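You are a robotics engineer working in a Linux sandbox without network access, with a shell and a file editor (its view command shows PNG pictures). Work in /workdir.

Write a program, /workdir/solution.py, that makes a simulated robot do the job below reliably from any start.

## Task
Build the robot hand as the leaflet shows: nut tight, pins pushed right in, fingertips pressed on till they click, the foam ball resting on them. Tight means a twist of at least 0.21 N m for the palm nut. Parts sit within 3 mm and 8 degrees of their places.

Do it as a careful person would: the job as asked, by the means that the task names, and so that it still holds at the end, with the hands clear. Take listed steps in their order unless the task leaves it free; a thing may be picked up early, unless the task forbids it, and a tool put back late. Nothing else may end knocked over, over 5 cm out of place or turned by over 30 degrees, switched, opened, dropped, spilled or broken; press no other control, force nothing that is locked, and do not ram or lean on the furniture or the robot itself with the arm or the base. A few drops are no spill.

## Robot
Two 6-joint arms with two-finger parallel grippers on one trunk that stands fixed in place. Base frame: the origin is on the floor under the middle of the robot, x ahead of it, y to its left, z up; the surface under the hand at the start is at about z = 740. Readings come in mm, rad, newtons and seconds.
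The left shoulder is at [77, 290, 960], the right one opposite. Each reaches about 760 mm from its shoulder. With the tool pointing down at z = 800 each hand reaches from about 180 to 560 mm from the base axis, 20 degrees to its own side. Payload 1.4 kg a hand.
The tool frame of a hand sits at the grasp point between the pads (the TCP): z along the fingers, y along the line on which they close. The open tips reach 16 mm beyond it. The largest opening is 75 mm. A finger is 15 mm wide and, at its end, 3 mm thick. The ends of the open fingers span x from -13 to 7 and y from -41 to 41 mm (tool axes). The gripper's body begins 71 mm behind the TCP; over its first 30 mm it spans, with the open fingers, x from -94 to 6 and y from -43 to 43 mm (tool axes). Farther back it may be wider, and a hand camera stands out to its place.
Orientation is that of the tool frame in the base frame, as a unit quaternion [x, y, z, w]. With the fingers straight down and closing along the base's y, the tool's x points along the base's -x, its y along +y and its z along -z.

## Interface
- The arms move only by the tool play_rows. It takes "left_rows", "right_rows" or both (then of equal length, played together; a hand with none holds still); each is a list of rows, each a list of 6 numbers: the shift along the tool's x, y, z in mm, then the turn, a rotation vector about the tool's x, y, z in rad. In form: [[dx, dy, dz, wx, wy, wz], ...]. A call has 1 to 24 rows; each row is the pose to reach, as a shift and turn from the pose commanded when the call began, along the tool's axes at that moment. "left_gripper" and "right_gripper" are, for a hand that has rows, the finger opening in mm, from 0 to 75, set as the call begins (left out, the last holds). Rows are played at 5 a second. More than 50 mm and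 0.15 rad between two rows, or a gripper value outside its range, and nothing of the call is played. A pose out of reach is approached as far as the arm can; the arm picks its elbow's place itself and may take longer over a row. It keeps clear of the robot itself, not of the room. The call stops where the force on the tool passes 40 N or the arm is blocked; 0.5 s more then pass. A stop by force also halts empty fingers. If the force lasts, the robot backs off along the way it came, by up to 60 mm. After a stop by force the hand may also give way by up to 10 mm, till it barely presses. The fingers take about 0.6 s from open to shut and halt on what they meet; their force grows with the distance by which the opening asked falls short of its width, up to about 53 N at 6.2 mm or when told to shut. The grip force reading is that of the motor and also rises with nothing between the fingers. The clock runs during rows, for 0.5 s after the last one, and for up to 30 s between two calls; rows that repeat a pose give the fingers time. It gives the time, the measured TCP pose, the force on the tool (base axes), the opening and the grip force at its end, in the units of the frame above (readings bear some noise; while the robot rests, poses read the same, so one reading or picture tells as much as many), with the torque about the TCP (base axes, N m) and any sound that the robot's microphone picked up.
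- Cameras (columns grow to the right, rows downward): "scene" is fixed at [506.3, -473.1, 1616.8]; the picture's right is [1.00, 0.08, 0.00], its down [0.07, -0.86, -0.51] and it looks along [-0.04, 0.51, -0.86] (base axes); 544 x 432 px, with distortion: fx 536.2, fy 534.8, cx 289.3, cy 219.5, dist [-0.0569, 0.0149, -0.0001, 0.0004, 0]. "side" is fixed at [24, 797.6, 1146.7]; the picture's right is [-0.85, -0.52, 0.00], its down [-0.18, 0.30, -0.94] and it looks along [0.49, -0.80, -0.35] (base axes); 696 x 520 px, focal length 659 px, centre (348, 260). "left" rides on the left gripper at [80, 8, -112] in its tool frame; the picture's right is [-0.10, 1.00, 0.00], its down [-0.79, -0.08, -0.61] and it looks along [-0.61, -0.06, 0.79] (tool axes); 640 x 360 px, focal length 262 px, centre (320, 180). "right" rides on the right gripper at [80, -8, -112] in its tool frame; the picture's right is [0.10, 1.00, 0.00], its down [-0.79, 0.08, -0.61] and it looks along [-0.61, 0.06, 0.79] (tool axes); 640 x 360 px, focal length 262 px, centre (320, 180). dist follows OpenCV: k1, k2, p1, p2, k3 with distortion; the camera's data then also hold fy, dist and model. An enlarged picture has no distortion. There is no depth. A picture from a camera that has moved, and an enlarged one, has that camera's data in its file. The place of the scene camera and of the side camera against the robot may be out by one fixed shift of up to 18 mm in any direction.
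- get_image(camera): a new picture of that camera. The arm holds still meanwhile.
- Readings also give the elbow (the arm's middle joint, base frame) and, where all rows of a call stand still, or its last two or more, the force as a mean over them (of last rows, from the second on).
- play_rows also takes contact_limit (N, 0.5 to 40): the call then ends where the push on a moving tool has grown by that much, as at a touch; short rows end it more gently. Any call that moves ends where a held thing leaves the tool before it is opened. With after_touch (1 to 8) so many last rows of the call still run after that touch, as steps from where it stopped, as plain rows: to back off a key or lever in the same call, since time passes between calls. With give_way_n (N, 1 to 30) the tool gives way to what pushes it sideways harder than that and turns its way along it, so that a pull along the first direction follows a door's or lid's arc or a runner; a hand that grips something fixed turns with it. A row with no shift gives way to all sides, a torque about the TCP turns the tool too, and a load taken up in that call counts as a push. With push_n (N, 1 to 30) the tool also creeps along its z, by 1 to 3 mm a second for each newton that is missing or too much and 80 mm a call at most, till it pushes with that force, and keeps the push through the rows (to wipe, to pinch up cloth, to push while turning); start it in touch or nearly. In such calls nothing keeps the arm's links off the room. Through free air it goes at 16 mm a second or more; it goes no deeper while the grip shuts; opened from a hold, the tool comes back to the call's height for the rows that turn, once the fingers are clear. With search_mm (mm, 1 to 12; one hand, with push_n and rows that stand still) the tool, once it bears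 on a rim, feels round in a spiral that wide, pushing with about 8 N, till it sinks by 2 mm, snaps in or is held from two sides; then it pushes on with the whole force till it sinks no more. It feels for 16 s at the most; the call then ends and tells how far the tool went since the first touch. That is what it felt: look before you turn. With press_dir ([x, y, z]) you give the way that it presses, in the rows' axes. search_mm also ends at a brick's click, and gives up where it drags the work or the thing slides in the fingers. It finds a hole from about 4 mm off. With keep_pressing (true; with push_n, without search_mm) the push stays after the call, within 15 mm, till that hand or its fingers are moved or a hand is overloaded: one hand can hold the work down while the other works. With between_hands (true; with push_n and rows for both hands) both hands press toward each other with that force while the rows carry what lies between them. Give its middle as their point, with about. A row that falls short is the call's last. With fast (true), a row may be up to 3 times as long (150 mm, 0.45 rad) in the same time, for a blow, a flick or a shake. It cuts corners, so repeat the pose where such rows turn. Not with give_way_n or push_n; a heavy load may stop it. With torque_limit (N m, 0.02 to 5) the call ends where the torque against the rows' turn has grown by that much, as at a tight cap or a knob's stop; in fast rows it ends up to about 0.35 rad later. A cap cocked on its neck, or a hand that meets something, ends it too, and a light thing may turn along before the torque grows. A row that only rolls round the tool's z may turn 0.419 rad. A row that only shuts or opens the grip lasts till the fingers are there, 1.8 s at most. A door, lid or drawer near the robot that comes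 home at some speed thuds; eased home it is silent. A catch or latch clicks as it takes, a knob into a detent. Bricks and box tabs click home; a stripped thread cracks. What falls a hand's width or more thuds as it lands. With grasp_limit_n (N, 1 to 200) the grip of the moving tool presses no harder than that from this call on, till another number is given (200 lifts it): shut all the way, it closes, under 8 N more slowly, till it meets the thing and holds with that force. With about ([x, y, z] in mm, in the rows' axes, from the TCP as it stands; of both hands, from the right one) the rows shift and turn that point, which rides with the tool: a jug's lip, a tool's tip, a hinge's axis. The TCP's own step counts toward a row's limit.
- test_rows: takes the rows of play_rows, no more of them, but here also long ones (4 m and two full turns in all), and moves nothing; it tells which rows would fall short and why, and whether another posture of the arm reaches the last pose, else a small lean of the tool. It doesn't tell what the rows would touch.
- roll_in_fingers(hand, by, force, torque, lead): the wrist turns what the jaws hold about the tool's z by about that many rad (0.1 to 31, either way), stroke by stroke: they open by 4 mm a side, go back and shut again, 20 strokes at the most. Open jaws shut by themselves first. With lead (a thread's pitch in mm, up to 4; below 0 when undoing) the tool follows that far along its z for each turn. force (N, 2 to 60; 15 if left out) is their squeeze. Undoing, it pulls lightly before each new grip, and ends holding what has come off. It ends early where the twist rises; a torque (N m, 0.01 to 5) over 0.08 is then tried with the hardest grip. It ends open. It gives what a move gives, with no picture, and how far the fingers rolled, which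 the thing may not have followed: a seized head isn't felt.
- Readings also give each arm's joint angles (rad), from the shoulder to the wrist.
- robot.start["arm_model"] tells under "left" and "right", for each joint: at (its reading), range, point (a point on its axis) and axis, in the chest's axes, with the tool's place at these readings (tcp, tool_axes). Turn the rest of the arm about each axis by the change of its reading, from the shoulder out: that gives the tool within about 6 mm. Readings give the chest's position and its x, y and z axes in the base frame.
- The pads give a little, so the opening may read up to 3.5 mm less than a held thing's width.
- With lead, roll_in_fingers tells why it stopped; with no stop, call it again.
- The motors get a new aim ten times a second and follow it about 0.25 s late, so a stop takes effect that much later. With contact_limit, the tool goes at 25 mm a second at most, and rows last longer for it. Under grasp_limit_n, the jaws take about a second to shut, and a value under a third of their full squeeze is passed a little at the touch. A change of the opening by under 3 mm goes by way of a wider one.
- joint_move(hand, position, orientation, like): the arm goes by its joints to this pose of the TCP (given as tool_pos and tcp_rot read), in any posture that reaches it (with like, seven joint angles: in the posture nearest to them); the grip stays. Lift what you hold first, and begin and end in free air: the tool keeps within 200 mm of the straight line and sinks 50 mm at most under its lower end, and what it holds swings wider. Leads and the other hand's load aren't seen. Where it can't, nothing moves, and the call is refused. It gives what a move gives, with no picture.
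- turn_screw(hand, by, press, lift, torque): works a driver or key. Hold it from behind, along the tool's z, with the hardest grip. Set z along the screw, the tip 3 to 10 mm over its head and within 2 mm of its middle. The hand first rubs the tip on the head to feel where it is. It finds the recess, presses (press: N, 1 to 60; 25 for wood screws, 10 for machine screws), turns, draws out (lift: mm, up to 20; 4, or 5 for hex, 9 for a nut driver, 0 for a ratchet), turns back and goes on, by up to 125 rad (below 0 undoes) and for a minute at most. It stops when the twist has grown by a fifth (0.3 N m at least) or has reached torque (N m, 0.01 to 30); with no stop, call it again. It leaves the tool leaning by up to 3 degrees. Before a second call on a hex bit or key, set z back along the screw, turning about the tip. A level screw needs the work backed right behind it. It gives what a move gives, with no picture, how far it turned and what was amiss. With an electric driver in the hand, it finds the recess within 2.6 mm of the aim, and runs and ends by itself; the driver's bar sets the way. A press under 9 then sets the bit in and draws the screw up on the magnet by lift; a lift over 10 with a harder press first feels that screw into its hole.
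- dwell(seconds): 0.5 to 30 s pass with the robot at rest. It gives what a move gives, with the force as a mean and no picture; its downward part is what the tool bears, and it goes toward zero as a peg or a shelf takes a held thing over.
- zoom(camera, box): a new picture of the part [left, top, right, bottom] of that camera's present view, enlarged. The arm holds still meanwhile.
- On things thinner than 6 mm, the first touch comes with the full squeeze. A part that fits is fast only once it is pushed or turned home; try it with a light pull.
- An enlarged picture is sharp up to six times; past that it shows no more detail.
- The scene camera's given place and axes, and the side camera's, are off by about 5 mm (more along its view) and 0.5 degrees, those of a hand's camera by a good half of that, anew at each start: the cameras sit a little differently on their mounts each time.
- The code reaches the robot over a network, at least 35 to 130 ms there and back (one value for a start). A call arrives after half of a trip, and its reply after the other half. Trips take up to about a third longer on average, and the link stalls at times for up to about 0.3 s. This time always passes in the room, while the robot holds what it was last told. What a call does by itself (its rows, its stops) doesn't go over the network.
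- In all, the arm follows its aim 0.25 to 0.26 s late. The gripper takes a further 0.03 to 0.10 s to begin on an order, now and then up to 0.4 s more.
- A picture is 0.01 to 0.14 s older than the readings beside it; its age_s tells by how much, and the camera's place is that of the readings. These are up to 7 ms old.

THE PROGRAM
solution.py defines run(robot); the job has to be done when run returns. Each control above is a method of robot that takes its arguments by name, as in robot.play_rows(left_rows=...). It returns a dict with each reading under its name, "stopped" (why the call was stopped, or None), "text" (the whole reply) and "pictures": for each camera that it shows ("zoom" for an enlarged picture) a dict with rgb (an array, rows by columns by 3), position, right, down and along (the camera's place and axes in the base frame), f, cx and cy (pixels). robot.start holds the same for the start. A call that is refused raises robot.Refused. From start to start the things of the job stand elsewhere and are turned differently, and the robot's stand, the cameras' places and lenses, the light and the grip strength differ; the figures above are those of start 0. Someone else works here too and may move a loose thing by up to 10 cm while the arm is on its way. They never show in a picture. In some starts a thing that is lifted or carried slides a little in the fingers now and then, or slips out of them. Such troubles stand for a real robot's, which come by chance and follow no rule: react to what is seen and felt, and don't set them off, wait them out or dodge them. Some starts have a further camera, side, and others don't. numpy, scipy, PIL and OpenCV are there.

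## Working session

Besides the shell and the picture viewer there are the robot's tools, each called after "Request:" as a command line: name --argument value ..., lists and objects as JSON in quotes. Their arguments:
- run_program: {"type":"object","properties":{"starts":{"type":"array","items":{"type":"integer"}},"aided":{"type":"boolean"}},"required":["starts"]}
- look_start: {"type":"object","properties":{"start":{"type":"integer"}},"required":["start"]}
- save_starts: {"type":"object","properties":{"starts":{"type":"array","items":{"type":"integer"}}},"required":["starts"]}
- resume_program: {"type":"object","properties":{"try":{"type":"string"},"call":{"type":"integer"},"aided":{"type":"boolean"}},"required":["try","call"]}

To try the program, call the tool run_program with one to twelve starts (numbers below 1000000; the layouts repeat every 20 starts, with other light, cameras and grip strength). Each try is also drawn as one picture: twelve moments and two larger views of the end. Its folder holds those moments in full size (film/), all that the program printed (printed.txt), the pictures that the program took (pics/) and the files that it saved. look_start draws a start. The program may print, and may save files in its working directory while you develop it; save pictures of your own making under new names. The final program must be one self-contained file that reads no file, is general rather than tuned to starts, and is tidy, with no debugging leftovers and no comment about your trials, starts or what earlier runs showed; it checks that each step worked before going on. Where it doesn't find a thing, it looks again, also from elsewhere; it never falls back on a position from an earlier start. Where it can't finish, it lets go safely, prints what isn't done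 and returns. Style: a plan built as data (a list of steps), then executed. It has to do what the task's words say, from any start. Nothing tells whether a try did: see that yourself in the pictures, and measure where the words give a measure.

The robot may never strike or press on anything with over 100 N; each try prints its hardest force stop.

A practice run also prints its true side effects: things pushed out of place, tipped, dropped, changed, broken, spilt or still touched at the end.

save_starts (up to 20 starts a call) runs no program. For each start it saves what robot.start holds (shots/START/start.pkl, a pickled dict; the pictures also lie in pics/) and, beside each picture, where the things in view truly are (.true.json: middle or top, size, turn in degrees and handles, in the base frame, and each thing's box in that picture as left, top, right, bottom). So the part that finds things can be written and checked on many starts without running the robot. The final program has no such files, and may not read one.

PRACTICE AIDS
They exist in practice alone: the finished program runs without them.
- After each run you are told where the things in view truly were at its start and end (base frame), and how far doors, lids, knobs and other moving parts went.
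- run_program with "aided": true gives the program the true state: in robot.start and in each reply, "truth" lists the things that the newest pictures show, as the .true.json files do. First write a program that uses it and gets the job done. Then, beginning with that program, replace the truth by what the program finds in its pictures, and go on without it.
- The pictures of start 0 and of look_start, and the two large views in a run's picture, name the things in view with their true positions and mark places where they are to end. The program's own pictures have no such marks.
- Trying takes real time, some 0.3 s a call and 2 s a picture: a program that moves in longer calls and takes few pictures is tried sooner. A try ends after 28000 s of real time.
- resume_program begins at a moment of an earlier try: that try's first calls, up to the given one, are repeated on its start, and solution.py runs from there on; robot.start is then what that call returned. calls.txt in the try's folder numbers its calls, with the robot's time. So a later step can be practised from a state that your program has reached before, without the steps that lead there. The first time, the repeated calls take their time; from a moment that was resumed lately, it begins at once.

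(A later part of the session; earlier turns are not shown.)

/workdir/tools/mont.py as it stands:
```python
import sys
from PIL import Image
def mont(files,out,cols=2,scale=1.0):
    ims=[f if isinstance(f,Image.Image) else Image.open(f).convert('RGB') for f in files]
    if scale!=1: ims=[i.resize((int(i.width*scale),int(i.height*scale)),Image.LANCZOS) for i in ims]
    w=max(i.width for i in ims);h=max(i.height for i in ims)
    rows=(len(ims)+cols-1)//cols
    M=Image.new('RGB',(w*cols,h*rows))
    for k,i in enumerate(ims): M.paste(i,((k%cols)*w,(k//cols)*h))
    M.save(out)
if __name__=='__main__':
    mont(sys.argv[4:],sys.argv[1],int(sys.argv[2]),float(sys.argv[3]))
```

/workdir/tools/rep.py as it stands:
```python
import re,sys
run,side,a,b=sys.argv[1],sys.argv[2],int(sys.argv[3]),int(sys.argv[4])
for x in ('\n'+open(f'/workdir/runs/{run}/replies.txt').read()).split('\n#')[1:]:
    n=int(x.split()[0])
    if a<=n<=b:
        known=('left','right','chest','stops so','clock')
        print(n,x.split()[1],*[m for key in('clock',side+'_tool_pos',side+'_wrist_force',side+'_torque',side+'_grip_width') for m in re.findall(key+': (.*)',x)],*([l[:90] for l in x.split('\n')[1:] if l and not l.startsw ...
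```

Request:
run_program --starts '[0,5]'

```text
start 0: the program ran to its end; ended at 1084 s after 774 calls; force stops 0; side effects: bh pin is still touched; picture: runs/017_start0/film.png
truly, at the start (base frame, mm): wrist base middle [560.0, 70.0, 787.0], turned -113.0 degrees; palm plate middle [326.0, 248.0, 755.0], turned 83.0 degrees; finger motor middle [504.0, 244.0, 764.0], turned 129.0 degrees; robot finger middle [526.0, -141.0, 795.0], turned 10.0 degrees; knuckle pin middle [338.0, 3.0, 748.0], turned -55.0 degrees; finger motor middle [309.0, 103.0, 764.0], turned -2.0 degrees; robot finger middle [536.0, -200.0, 795.0], turned 10.0 degrees; knuckle pin middle [290.0, -61.0, 748.0], turned -111.0 degrees; finger motor middle [538.0, 376.0, 764.0], turned -88.0 degrees; robot finger middle [546.0, -259.0, 795.0], turned 10.0 degrees; knuckle pin middle [314.0, -139.0, 748.0], turned -114.0 degrees; small foam ball middle [291.0, -276.0, 765.0], turned -91.0 degrees; fingertip middle [536.0, -41.0, 750.0], turned 130.0 degrees; fingertip middle [442.0, -119.0, 750.0], turned 89.0 degrees; fingertip middle [328.0, -187.0, 750.0], turned -76.0 degrees; palm nut middle [418.0, 434.0, 747.0], turned 75.0 degrees
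truly, at the end (base frame, mm): wrist base middle [326.0, -18.0, 787.0], turned -162.0 degrees; palm plate middle [315.0, -15.0, 827.0], turned 78.0 degrees; finger motor middle [333.0, -39.0, 794.0], turned 85.0 degrees; robot finger middle [354.0, 15.0, 867.0], turned 49.0 degrees; knuckle pin middle [394.0, -167.0, 748.0], turned -60.0 degrees; finger motor middle [342.0, -1.0, 794.0], turned -45.0 degrees; robot finger middle [339.0, -58.0, 867.0], turned -72.0 degrees; knuckle pin middle [103.0, 14.0, 148.0], turned -120.0 degrees; finger motor middle [303.0, -13.0, 794.0], turned -109.0 degrees; robot finger middle [284.0, -9.0, 867.0], turned 168.0 degrees; knuckle pin middle [314.0, -139.0, 748.0], turned -114.0 degrees; small foam ball middle [291.0, -276.0, 765.0], turned -91.0 degrees; fingertip middle [536.0, -41.0, 750.0], turned 130.0 degrees; fingertip middle [442.0, -119.0, 750.0], turned 89.0 degrees; fingertip middle [328.0, -187.0, 750.0], turned -76.0 degrees; palm nut middle [326.0, -18.0, 827.0], turned -15.0 degrees
put the first pin on the palm plate: the first pin is not in its seat
put the first pin on the palm plate: the pin is not where it was
put the first pin on the palm plate: not to be found: pin
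put the first pin on the palm plate: not to be found: pin
put the first pin on the palm plate: not to be found: pin
put the first pin on the palm plate: not to be found: pin
put the first pin on the palm plate: not to be found: pin
FAILED at put the first pin on the palm plate

start 5: the program ran to its end; ended at 42 s after 28 calls; force stops 0; side effects: none; picture: runs/017_start5/film.png
truly, at the start (base frame, mm): wrist base middle [571.0, -15.0, 787.0], turned -55.0 degrees; palm plate middle [376.0, 198.0, 755.0], turned 140.0 degrees; finger motor middle [648.0, 182.0, 764.0], turned 172.0 degrees; robot finger middle [544.0, -192.0, 795.0], turned 9.0 degrees; knuckle pin middle [368.0, 2.0, 748.0], turned -89.0 degrees; finger motor middle [594.0, 189.0, 764.0], turned -28.0 degrees; robot finger middle [553.0, -252.0, 795.0], turned 9.0 degrees; knuckle pin middle [350.0, -141.0, 748.0], turned -69.0 degrees; finger motor middle [668.0, 287.0, 764.0], turned -87.0 degrees; robot finger middle [562.0, -311.0, 795.0], turned 9.0 degrees; knuckle pin middle [436.0, -241.0, 748.0], turned -115.0 degrees; small foam ball middle [343.0, -316.0, 766.0], turned -123.0 degrees; fingertip middle [449.0, -54.0, 750.0], turned -179.0 degrees; fingertip middle [444.0, -108.0, 750.0], turned -64.0 degrees; fingertip middle [384.0, -208.0, 750.0], turned -90.0 degrees; palm nut middle [453.0, 447.0, 747.0], turned -150.0 degrees
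truly, at the end (base frame, mm): wrist base middle [571.0, -15.0, 787.0], turned -55.0 degrees; palm plate middle [376.0, 198.0, 755.0], turned 140.0 degrees; finger motor middle [648.0, 182.0, 764.0], turned 172.0 degrees; robot finger middle [544.0, -192.0, 795.0], turned 9.0 degrees; knuckle pin middle [368.0, 2.0, 748.0], turned -89.0 degrees; finger motor middle [594.0, 189.0, 764.0], turned -28.0 degrees; robot finger middle [553.0, -252.0, 795.0], turned 9.0 degrees; knuckle pin middle [350.0, -141.0, 748.0], turned -69.0 degrees; finger motor middle [668.0, 287.0, 764.0], turned -87.0 degrees; robot finger middle [562.0, -311.0, 795.0], turned 9.0 degrees; knuckle pin middle [436.0, -241.0, 748.0], turned -115.0 degrees; small foam ball middle [343.0, -316.0, 766.0], turned -123.0 degrees; fingertip middle [449.0, -54.0, 750.0], turned -179.0 degrees; fingertip middle [444.0, -108.0, 750.0], turned -64.0 degrees; fingertip middle [384.0, -208.0, 750.0], turned -90.0 degrees; palm nut middle [453.0, 447.0, 747.0], turned -150.0 degrees
take the arms' bearings: out of the left arm's reach
take the arms' bearings: out of the left arm's reach
take the arms' bearings: out of the left arm's reach
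take the arms' bearings: out of the left arm's reach
take the arms' bearings: out of the left arm's reach
take the arms' bearings: out of the left arm's reach
take the arms' bearings: out of the left arm's reach
FAILED at take the arms' bearings
```

```bash
cd /workdir; cut -c1-200 runs/017_start5/dev.txt | head -12; grep -v "^  fit" runs/017_start0/dev.txt | cut -c1-150 | head -60; awk '/after put the third finger/{p=1} p' runs/017_start0/dev.txt | cut -c1-140 | head -24
```

```text
=== saved after look over the table t=14 cpu=17 23
  fit 1 c26 t=38 l wrist base s=0.72 n=495 d=[-1.8  2.3  3.7] r=[-1.1 -0.8  1.2] z=7.3 tilt=[-0.8  2.7]
  fit 2 c26 t=38 l wrist base s=0.72 n=495 d=[-0.  0.  0.] r=[-0. -0.  0.] z=7.3 tilt=[-0.8  2.7]
  fit 3 c26 t=38 l wrist base s=0.72 n=495 d=[ 0. -0. -0.] r=[-0. -0. -0.] z=7.3 tilt=[-0.8  2.7]
  fit 4 c28 t=42 l wrist base s=0.69 n=545 d=[ 0.6  0.1 -0.3] r=[ 1.1  0.3 -0.4] z=2.6 tilt=[-0.2  0.1]
  fit 5 c28 t=42 l wrist base s=0.69 n=545 d=[0. 0. 0.] r=[ 0.  0. -0.] z=2.6 tilt=[-0.2  0.1]
  fit 6 c28 t=42 l wrist base s=0.69 n=545 d=[-0.  0.  0.] r=[ 0.  0. -0.] z=2.6 tilt=[-0.2  0.1]
!!! setback out of the left arm's reach joints < route < fly < park < overview < search < calibrate < take_bearings < work
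!!! setback out of the left arm's reach joints < route < fly < park < overview < search < calibrate < take_bearings < work
!!! setback out of the left arm's reach joints < route < fly < park < overview < search < calibrate < take_bearings < work
!!! setback out of the left arm's reach joints < route < fly < park < overview < search < calibrate < take_bearings < work
!!! setback out of the left arm's reach joints < route < fly < park < overview < search < calibrate < take_bearings < work
=== saved after look over the table t=15 cpu=16 23
=== saved after take the arms' bearings t=91 cpu=20 54
=== saved after count the parts t=91 cpu=20 54
  pick pin l lean 0 open 38 cost 0.01 w=17.0 at [279.2 -50.8]
  put_down l lean 0 open 38 cost 0.00 at [407.7 117. ] yaw -30
  pick pin r lean 0 open 38 cost 0.00 w=17.0 at [328.9   6.4]
  put_down r lean 0 open 38 cost 0.00 at [ 386.7 -162. ] yaw 30
  pick wrist base l lean 22 open 28 cost 0.08 w=7.5 at [555.2  78.1]
  put_down l lean 22 open 28 cost 0.07 at [329. -12.] yaw -73
=== saved after stand the wrist base within reach t=195 cpu=26 117
=== saved after take the arms' bearings there t=248 cpu=31 144
  pick motor l lean 0 open 46 cost 0.00 w=25.0 at [498.9 253.1]
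  insert l lean 0 open 46 cost 0.00 off=[-0.3 -0.5 -1.5] load=[ 0. -0. -2.] F=[-0.1, -1.1, 3.6]
  inspect motor 0.02
=== saved after put the first motor on the wrist base t=292 cpu=33 173
  pick motor r lean 0 open 46 cost 0.03 w=25.0 at [303.8 111.3]
  insert r lean 0 open 46 cost 0.00 off=[-1.   0.4 -1.9] load=[-0.  0. -2.] F=[0.2, 0.6, 2.4]
  inspect motor 0.01
=== saved after put the second motor on the wrist base t=338 cpu=36 204
  pick motor l lean 22 open 46 cost 0.07 w=25.0 at [532.6 385.2]
  insert l lean 22 open 46 cost 0.11 off=[-0.1  0.4 -0.4] load=[ 0.  0. -2.] F=[-0.8, -0.6, 3.5]
  inspect motor -0.10
=== saved after put the third motor on the wrist base t=379 cpu=38 231
  pick palm plate l lean 0 open 48 cost 0.01 w=27.8 at [331.2 254.5]
  insert l lean 0 open 37 cost 0.15 off=[-0.3 -1.3 -1.8] load=[-0. -0. -2.] F=[0.6, -1.2, 2.2]
  inspect palm plate -0.28
=== saved after put the palm plate on the wrist base t=425 cpu=41 271
  pick palm nut l lean 11 open 48 cost 0.02 w=26.7 at [412.6 443. ]
  insert l lean 11 open 48 cost 0.40 off=[ 1.2 -1.2  6.1] load=[ 0. -0. -2.] F=[0.0, 1.0, 3.1]
  inspect palm nut 8.54
=== saved after put the palm nut on the palm plate t=460 cpu=44 297
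   call 375 play_rows stopped in row 14 (left hand): the torque grew by the amount asked; the commanded pose is now the measured one {'stopped in row 
  inspect palm nut 1.19
=== saved after tighten the palm nut t=651 cpu=46 384
=== saved after number the sockets t=651 cpu=46 384
  pick finger r lean 11 open 34 cost 0.02 w=13.0 at [ 553.5 -250.2]
  insert r lean 11 open 34 cost 0.20 off=[-0.9 -0.9  1. ] load=[-0. -0. -2.] F=[-0.9, -1.2, 2.0]
  inspect finger 0.62
=== saved after put the first finger on the palm plate t=698 cpu=49 413
  pick finger r lean 11 open 34 cost 0.02 w=13.3 at [ 543.4 -190.9]
  insert r lean 11 open 34 cost 0.46 off=[0.8 0.2 2.5] load=[-0. -0. -2.] F=[0.3, -0.8, 5.0]
  inspect finger 2.85
=== saved after put the second finger on the palm plate t=734 cpu=51 440
  pick finger r lean 11 open 34 cost 0.02 w=13.1 at [ 533.4 -131.4]
  insert r lean 11 open 34 cost 0.02 off=[-0.2 -0.1  1.2] load=[-0. -0. -2.] F=[-0.9, 0.0, 2.5]
  inspect finger 1.49
=== saved after put the third finger on the palm plate t=772 cpu=53 471
  pick pin l lean 44 open 38 cost 0.29 w=16.9 at [407.9 117.6]
  insert l lean 44 open 38 cost 0.53 off=[3.8 6.5 1.7] load=[-0.2 -1.   0. ] F=[1.5, 8.9, 4.4]
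   call 499 play_rows None {'heard': 'thud'}
  inspect pin inf
!!! setback the first pin is not in its seat mount < work
!!! setback the pin is not where it was sight < reach_for < pick < g < fetch < mount < work
!!! setback not to be found: pin muster < recover < recover < work
!!! setback not to be found: pin muster < choose < mount < work
!!! setback not to be found: pin muster < choose < mount < work
!!! setback not to be found: pin muster < choose < mount < work
!!! setback not to be found: pin muster < choose < mount < work
=== saved after put the third finger on the palm plate t=772 cpu=53 471
  fit 274 c475 t=786 l pin s=0.71 n=160 d=[-0.6  0.5 -2.7] r=[ 0.5  0.7 -0.3] z=5.3 tilt=[-49.5  28.9]
  fit 275 c477 t=788 l pin s=0.79 n=147 d=[ 0.2  1.  -0.4] r=[ 0.1 -0.   0.2] z=4.9 tilt=[-49.5  28.8]
  pick pin l lean 44 open 38 cost 0.29 w=16.9 at [407.9 117.6]
  fit 276 c486 t=799 l pin* s=0.70 n=121 d=[ 0.7  1.4 -0.2] r=[ 0.2 -0.3  0.4] z=91.9 tilt=[11.9 56. ]
  fit 277 c486 t=799 l pin* s=0.78 n=116 d=[ 0.2  0.2 -7.5] r=[17.9 -3.8 -0. ] z=86.5 tilt=[11.7 52.9]
  fit 278 c487 t=799 l wrist base+5 s=0.68 n=291 d=[ 1.1 -2.2 -0.3] r=[-0.3 -0.   0. ] z=-0.3 tilt=[-0.   0.3]
  fit 279 c489 t=801 l pin* s=0.79 n=114 d=[ 0.2 -0.3 -0.9] r=[ 0.  -0.2  0. ] z=91.5 tilt=[12.5 55.9]
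  fit 280 c489 t=801 l pin* s=0.82 n=123 d=[1.1 3.8 5.7] r=[-18.    3.7   0.1] z=96.2 tilt=[11.9 53.1]
  fit 281 c490 t=801 l palm plate+5 s=0.61 n=258 d=[ 1.6  1.8 -1.1] r=[ 0.1  0.1 -0. ] z=70.2 tilt=[0.2 0.2]
  insert l lean 44 open 38 cost 0.53 off=[3.8 6.5 1.7] load=[-0.2 -1.   0. ] F=[1.5, 8.9, 4.4]
   call 499 play_rows None {'heard': 'thud'}
  fit 282 c501 t=817 l wrist base+5 s=0.63 n=187 d=[-2.3  0.3 -0.2] r=[ 0.1 -0.3  2.9] z=-0.2 tilt=[-0.3 -0.2]
  fit 283 c501 t=817 l pin s=0.12 n=115 d=[-0.4  0.  -0. ] r=[-0.1 -0.3 -0.2] z=92.4 tilt=[10.8 56.3]
  fit 284 c501 t=817 l pin s=0.25 n=150 d=[0.1 2.9 0.1] r=[-1.5 -0.6 -1. ] z=92.3 tilt=[11.5 56.1]
  fit 285 c501 t=817 l pin s=0.25 n=151 d=[-0.1  1.1  0.1] r=[-0.6 -0.6 -0.8] z=92.5 tilt=[11.4 56.2]
  fit 286 c501 t=817 l pin s=0.25 n=151 d=[-0.5 -0.8  0.1] r=[-0.4 -0.7 -0.9] z=92.5 tilt=[11.4 56.2]
  fit 287 c501 t=817 l pin s=0.25 n=151 d=[-0.9 -2.7  0.2] r=[-0.3 -0.5 -0.8] z=92.6 tilt=[11.3 56.2]
  fit 288 c501 t=817 l pin s=0.15 n=136 d=[-0.  -0.2 -0. ] r=[ 0.1 -0.1  0.6] z=92.4 tilt=[10.  56.4]
  fit 289 c501 t=817 l pin s=0.13 n=131 d=[-0.3 -0.8  0. ] r=[-0.1 -0.1  0.1] z=92.5 tilt=[10.4 56.3]
  fit 290 c501 t=817 l pin s=0.13 n=128 d=[-0.6 -1.3 -0. ] r=[ 0.5 -0.2  0.3] z=92.5 tilt=[10.3 56.4]
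  fit 291 c501 t=817 l pin s=0.10 n=118 d=[-0.2 -0.2  0.1] r=[-0.5 -0.3 -0.3] z=92.5 tilt=[10.8 56.3]
  fit 292 c501 t=817 l pin s=0.16 n=105 d=[ 0.1  2.2 -0. ] r=[ 0.4  0.4 -0.2] z=92.5 tilt=[10.8 56.3]
  fit 293 c501 t=817 l pin s=0.16 n=103 d=[-0.3  0.7 -0. ] r=[ 0.3  0.4 -0.4] z=92.5 tilt=[10.9 56.2]
```

```bash
cd /workdir && python tools/rep.py 017_start0 left 484 501; cd runs/017_start0/fit; python ../../../tools/mont.py /workdir/v/a.png 2 0.8 276.jpg 277.jpg 278.jpg 279.jpg 280.jpg 281.jpg
```

```text
484 play_rows 795.3 [396.2, 106.6, 836.8] [0.1, 0.4, -0.5] [0.0, 0.0, -0.03] 16.9
485 play_rows 798.6 [291.6, 69.2, 854.9] [-0.2, 0.6, 0.1] [0.0, 0.02, -0.02] 16.9
486 zoom
487 zoom
488 play_rows 800.7 [288.8, 57.3, 854.9] [-0.4, 0.9, 0.6] [0.04, -0.03, 0.01] 16.9
489 zoom
490 zoom
491 play_rows 802.1 [288.1, 51.3, 855.1] [-0.1, -1.3, 0.0] [-0.03, -0.01, -0.04] 16.9
492 play_rows 802.9 [287.7, 51.9, 852.3] [-1.4, 0.3, 0.8] [0.01, -0.01, 0.04] 16.9
493 play_rows 803.7 [288.9, 51.5, 852.8] [-1.6, 0.2, -0.9] [0.03, -0.05, 0.03] 16.9
494 play_rows 804.5 [288.6, 50.6, 853.0] [-0.8, 0.9, -0.3] [0.0, -0.04, -0.01] 16.9
495 play_rows 808.4 [283.9, 25.4, 857.8] [3.1, 8.9, 4.9] [-0.18, 0.07, -0.05] 16.9
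496 play_rows 809.6 [284.1, 25.0, 857.9] [1.5, 8.9, 4.4] [-0.14, 0.04, -0.06] 16.9
497 play_rows 810.8 [284.1, 26.6, 858.5] [0.9, 1.1, 1.0] [-0.04, 0.03, -0.02] 16.9
498 play_rows 811.8 [284.8, 26.1, 858.6] [-0.5, 0.8, 0.2] [-0.02, 0.01, -0.03] 38.0
499 play_rows 813.4 [291.1, 70.1, 853.5] [1.4, -0.8, 0.0] [0.01, 0.02, 0.0] 38.0 heard: thud
500 play_rows 817.1 [317.9, -27.8, 966.0] [-0.2, 1.3, 0.1] [-0.01, 0.01, 0.0] 74.9
501 zoom
```

View /workdir/v/a.png

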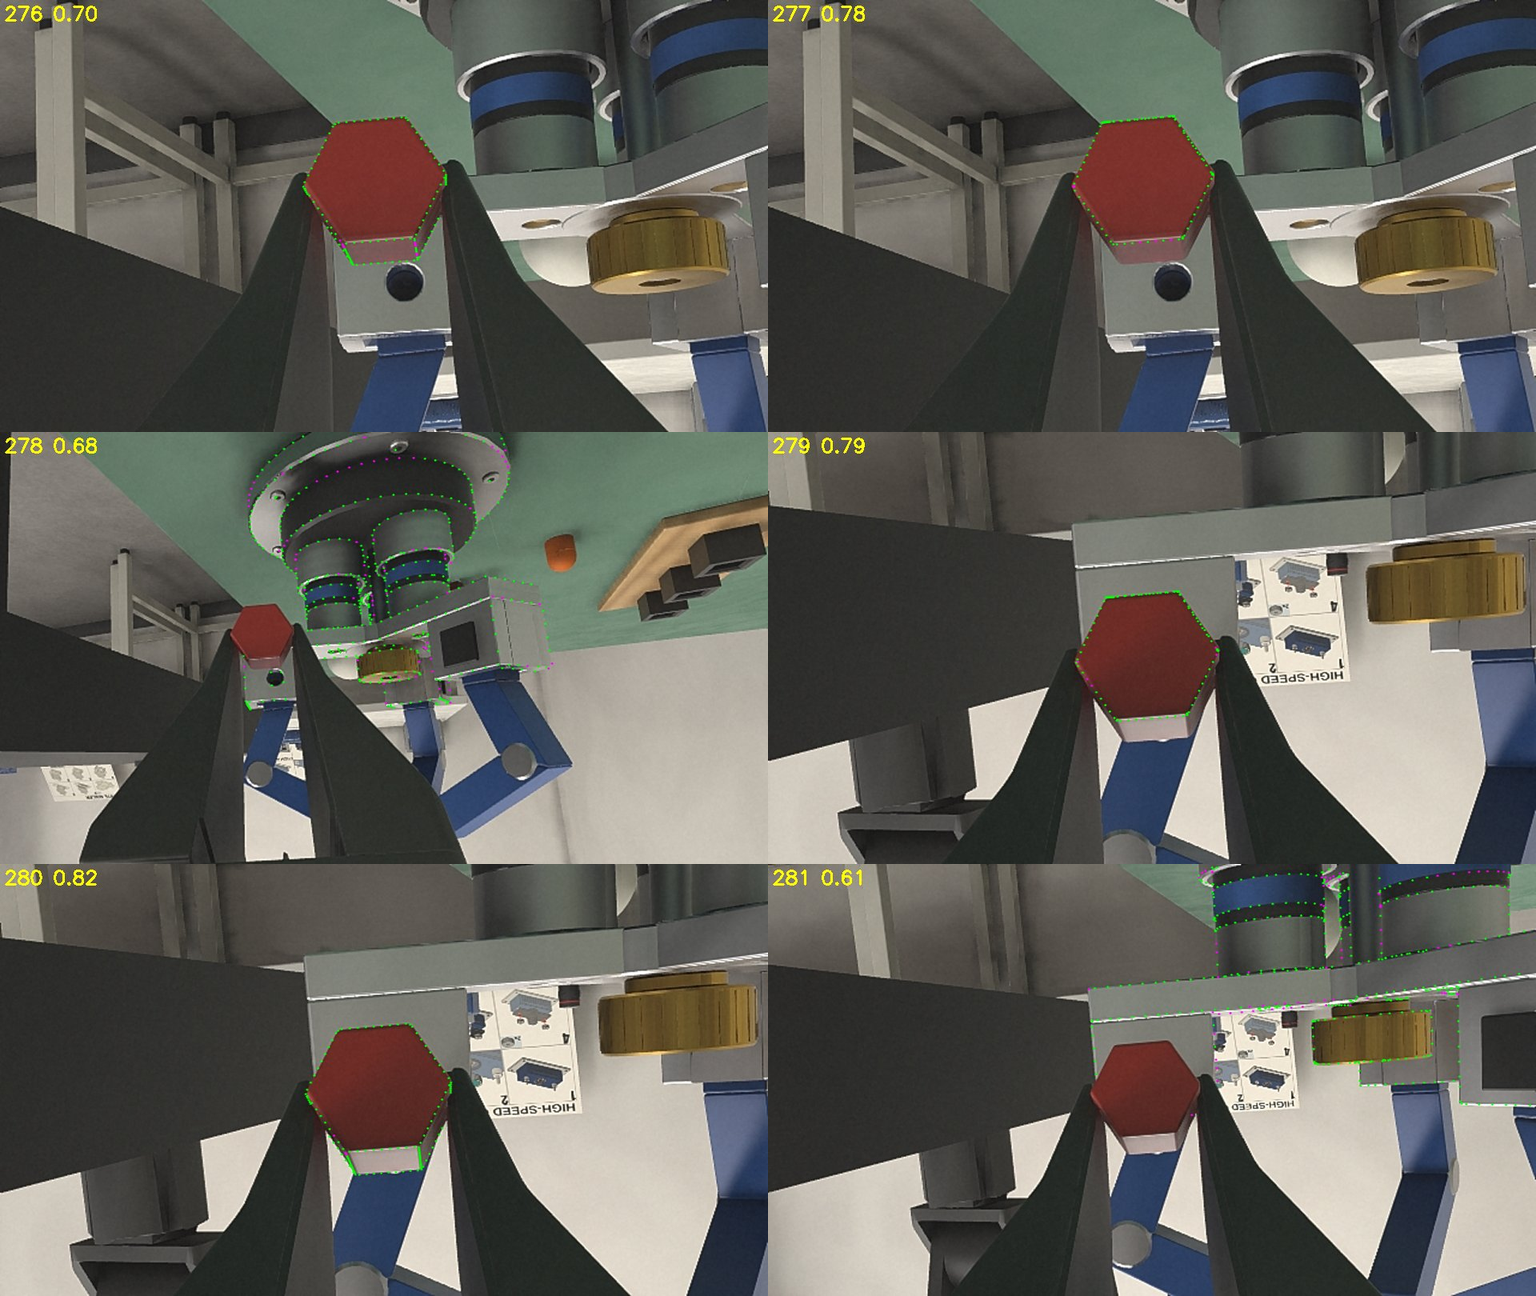

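```bash
cd /workdir && python tools/rep.py 017_start5 left 24 28; grep "left_joint" runs/017_start5/replies.txt | tail -3; ls runs/017_start0/pics | head -8; grep -B14 "inspect finger" runs/017_start0/dev.txt | grep "fit" | sort -t= -k3 -r | cut -c1-120 | awk '{k=$3; if(c[k]++<2) print}'; grep "finger\*" runs/017_start0/dev.txt | cut -c1-120 | head -4;  grep -B9 "inspect palm nut 1.19" runs/017_start0/dev.txt | cut -c1-120 | head -3; python tools/rep.py 017_start0 left 372 382
```

```text
24 play_rows 34.8 [471.8, 351.9, 1069.0] [-2.6, -0.2, -2.1] [-0.02, -0.04, 0.0] 75.0
25 play_rows 38.0 [487.2, 34.5, 958.6] [1.0, -1.5, 0.6] [0.01, 0.0, -0.01] 75.0
26 zoom
27 play_rows 42.0 [543.9, 23.9, 969.6] [1.9, -0.7, 0.4] [-0.04, 0.01, -0.02] 75.0
28 zoom
left_joint angles: [-0.124, 0.393, 0.0, 1.005, 1.302, 1.573, 0.0]
left_joint angles: [0.557, 0.723, 0.0, 0.937, 1.056, 1.574, 0.005]
left_joint angles: [0.592, 1.035, 0.0, 0.356, 1.395, 1.553, -1.429]
000_left.json
000_left.png
000_right.json
000_right.png
000_scene.json
000_scene.png
000_side.json
000_side.png
  fit 260 c471 t=772 r finger s=0.67 n=206 d=[-1.5 -1.5  1. ] r=[ 2.2 -2.4  0.3] z=81.4 tilt=[-2.6 -2.3]
  fit 238 c440 t=734 r finger s=0.66 n=390 d=[-0.9  1.4  0.4] r=[-2.5 -0.9 -0.9] z=80.8 tilt=[-0.9  2.7]
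  fit 239 c440 t=734 r finger s=0.65 n=389 d=[-1.   1.4 -1.5] r=[-2.5 -0.9 -0.8] z=80.9 tilt=[-1.   2.6]
  fit 215 c413 t=698 r finger s=0.56 n=395 d=[ 2.8  1.4 -2. ] r=[-0.1  4.  -0.3] z=79.7 tilt=[3.7 0. ]
  fit 214 c413 t=698 r finger s=0.36 n=392 d=[ 1.4 -0.4  0.6] r=[ 1.6  1.2 -4. ] z=79.9 tilt=[ 0.9 -1.7]
  fit 263 c471 t=772 r finger s=0.32 n=279 d=[-0.6 -0.4 -0.3] r=[ 0.3 -0.9 -0.4] z=85.7 tilt=[-1.2 -0.4]
  fit 207 c398 t=678 r finger* s=0.64 n=365 d=[ 0.9  1.4 -0.1] r=[ 0.  -0.1 -0.5] z=131.6 tilt=[-0.3  0.9]
  fit 208 c398 t=678 r finger* s=0.65 n=365 d=[ 0.9  1.4 -0. ] r=[ 0.  -0.1 -0.5] z=131.7 tilt=[-0.3  0.9]
  fit 210 c402 t=681 r finger* s=0.67 n=364 d=[ 0.2  1.6 -0. ] r=[-0.1 -0.2  0. ] z=116.4 tilt=[0.3 0.5]
  fit 211 c402 t=681 r finger* s=0.67 n=364 d=[ 0.1  1.6 -0.2] r=[-0.1 -0.3  0. ] z=116.3 tilt=[0.3 0.5]
  fit 196 c384 t=651 l palm nut s=0.81 n=182 d=[ 0.4 -0.1  1.1] r=[ 0.2 -0.   0. ] z=79.4 tilt=[-0.1  0.3]
  fit 197 c384 t=651 l palm nut s=0.81 n=182 d=[ 0.4  0.  -0.8] r=[ 0.2 -0.   0. ] z=79.5 tilt=[-0.1  0.4]
  fit 198 c384 t=651 l palm nut s=0.81 n=182 d=[ 0.4  0.1 -2.8] r=[ 0.1 -0.1  0. ] z=79.5 tilt=[-0.2  0.4]
372 play_rows 630.4 [319.9, -38.7, 848.3] [1.3, -1.2, -0.6] [0.01, 0.02, 0.03] 36.1
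373 play_rows 634.0 [322.6, -34.6, 849.0] [1.0, -0.4, 0.0] [0.04, 0.02, -0.05] 36.1
374 play_rows 635.0 [323.2, -34.2, 848.8] [-0.2, 0.1, -0.1] [-0.01, -0.09, 0.05] 26.7
375 play_rows 639.7 [320.8, -36.8, 844.4] [0.4, 1.1, 0.9] [-0.25, 0.0, -0.01] 26.7 stopped in row 14 (left hand): the torque grew by the amount asked; the commanded pose is 
376 play_rows 640.7 [320.5, -37.2, 844.4] [0.6, -1.3, 1.0] [0.15, -0.07, 0.15] 26.7
377 play_rows 641.7 [320.3, -37.1, 844.3] [0.0, -1.0, 0.0] [0.11, 0.0, 0.22] 26.7
378 play_rows 642.8 [320.2, -37.0, 844.0] [-1.4, -1.2, -0.8] [0.1, -0.05, 0.23] 26.7
379 play_rows 643.8 [320.4, -37.3, 844.2] [0.6, -2.4, -0.5] [0.21, -0.07, 0.37] 26.7
380 play_rows 645.0 [320.7, -36.5, 844.1] [-0.6, 1.0, -0.2] [-0.03, -0.05, -0.04] 26.7
381 play_rows 646.0 [319.5, -36.5, 843.3] [0.3, 0.5, -0.8] [0.03, 0.01, 0.01] 35.8
382 play_rows 647.6 [319.7, -35.3, 889.9] [0.3, -0.2, -0.7] [-0.04, -0.02, 0.01] 35.8
```

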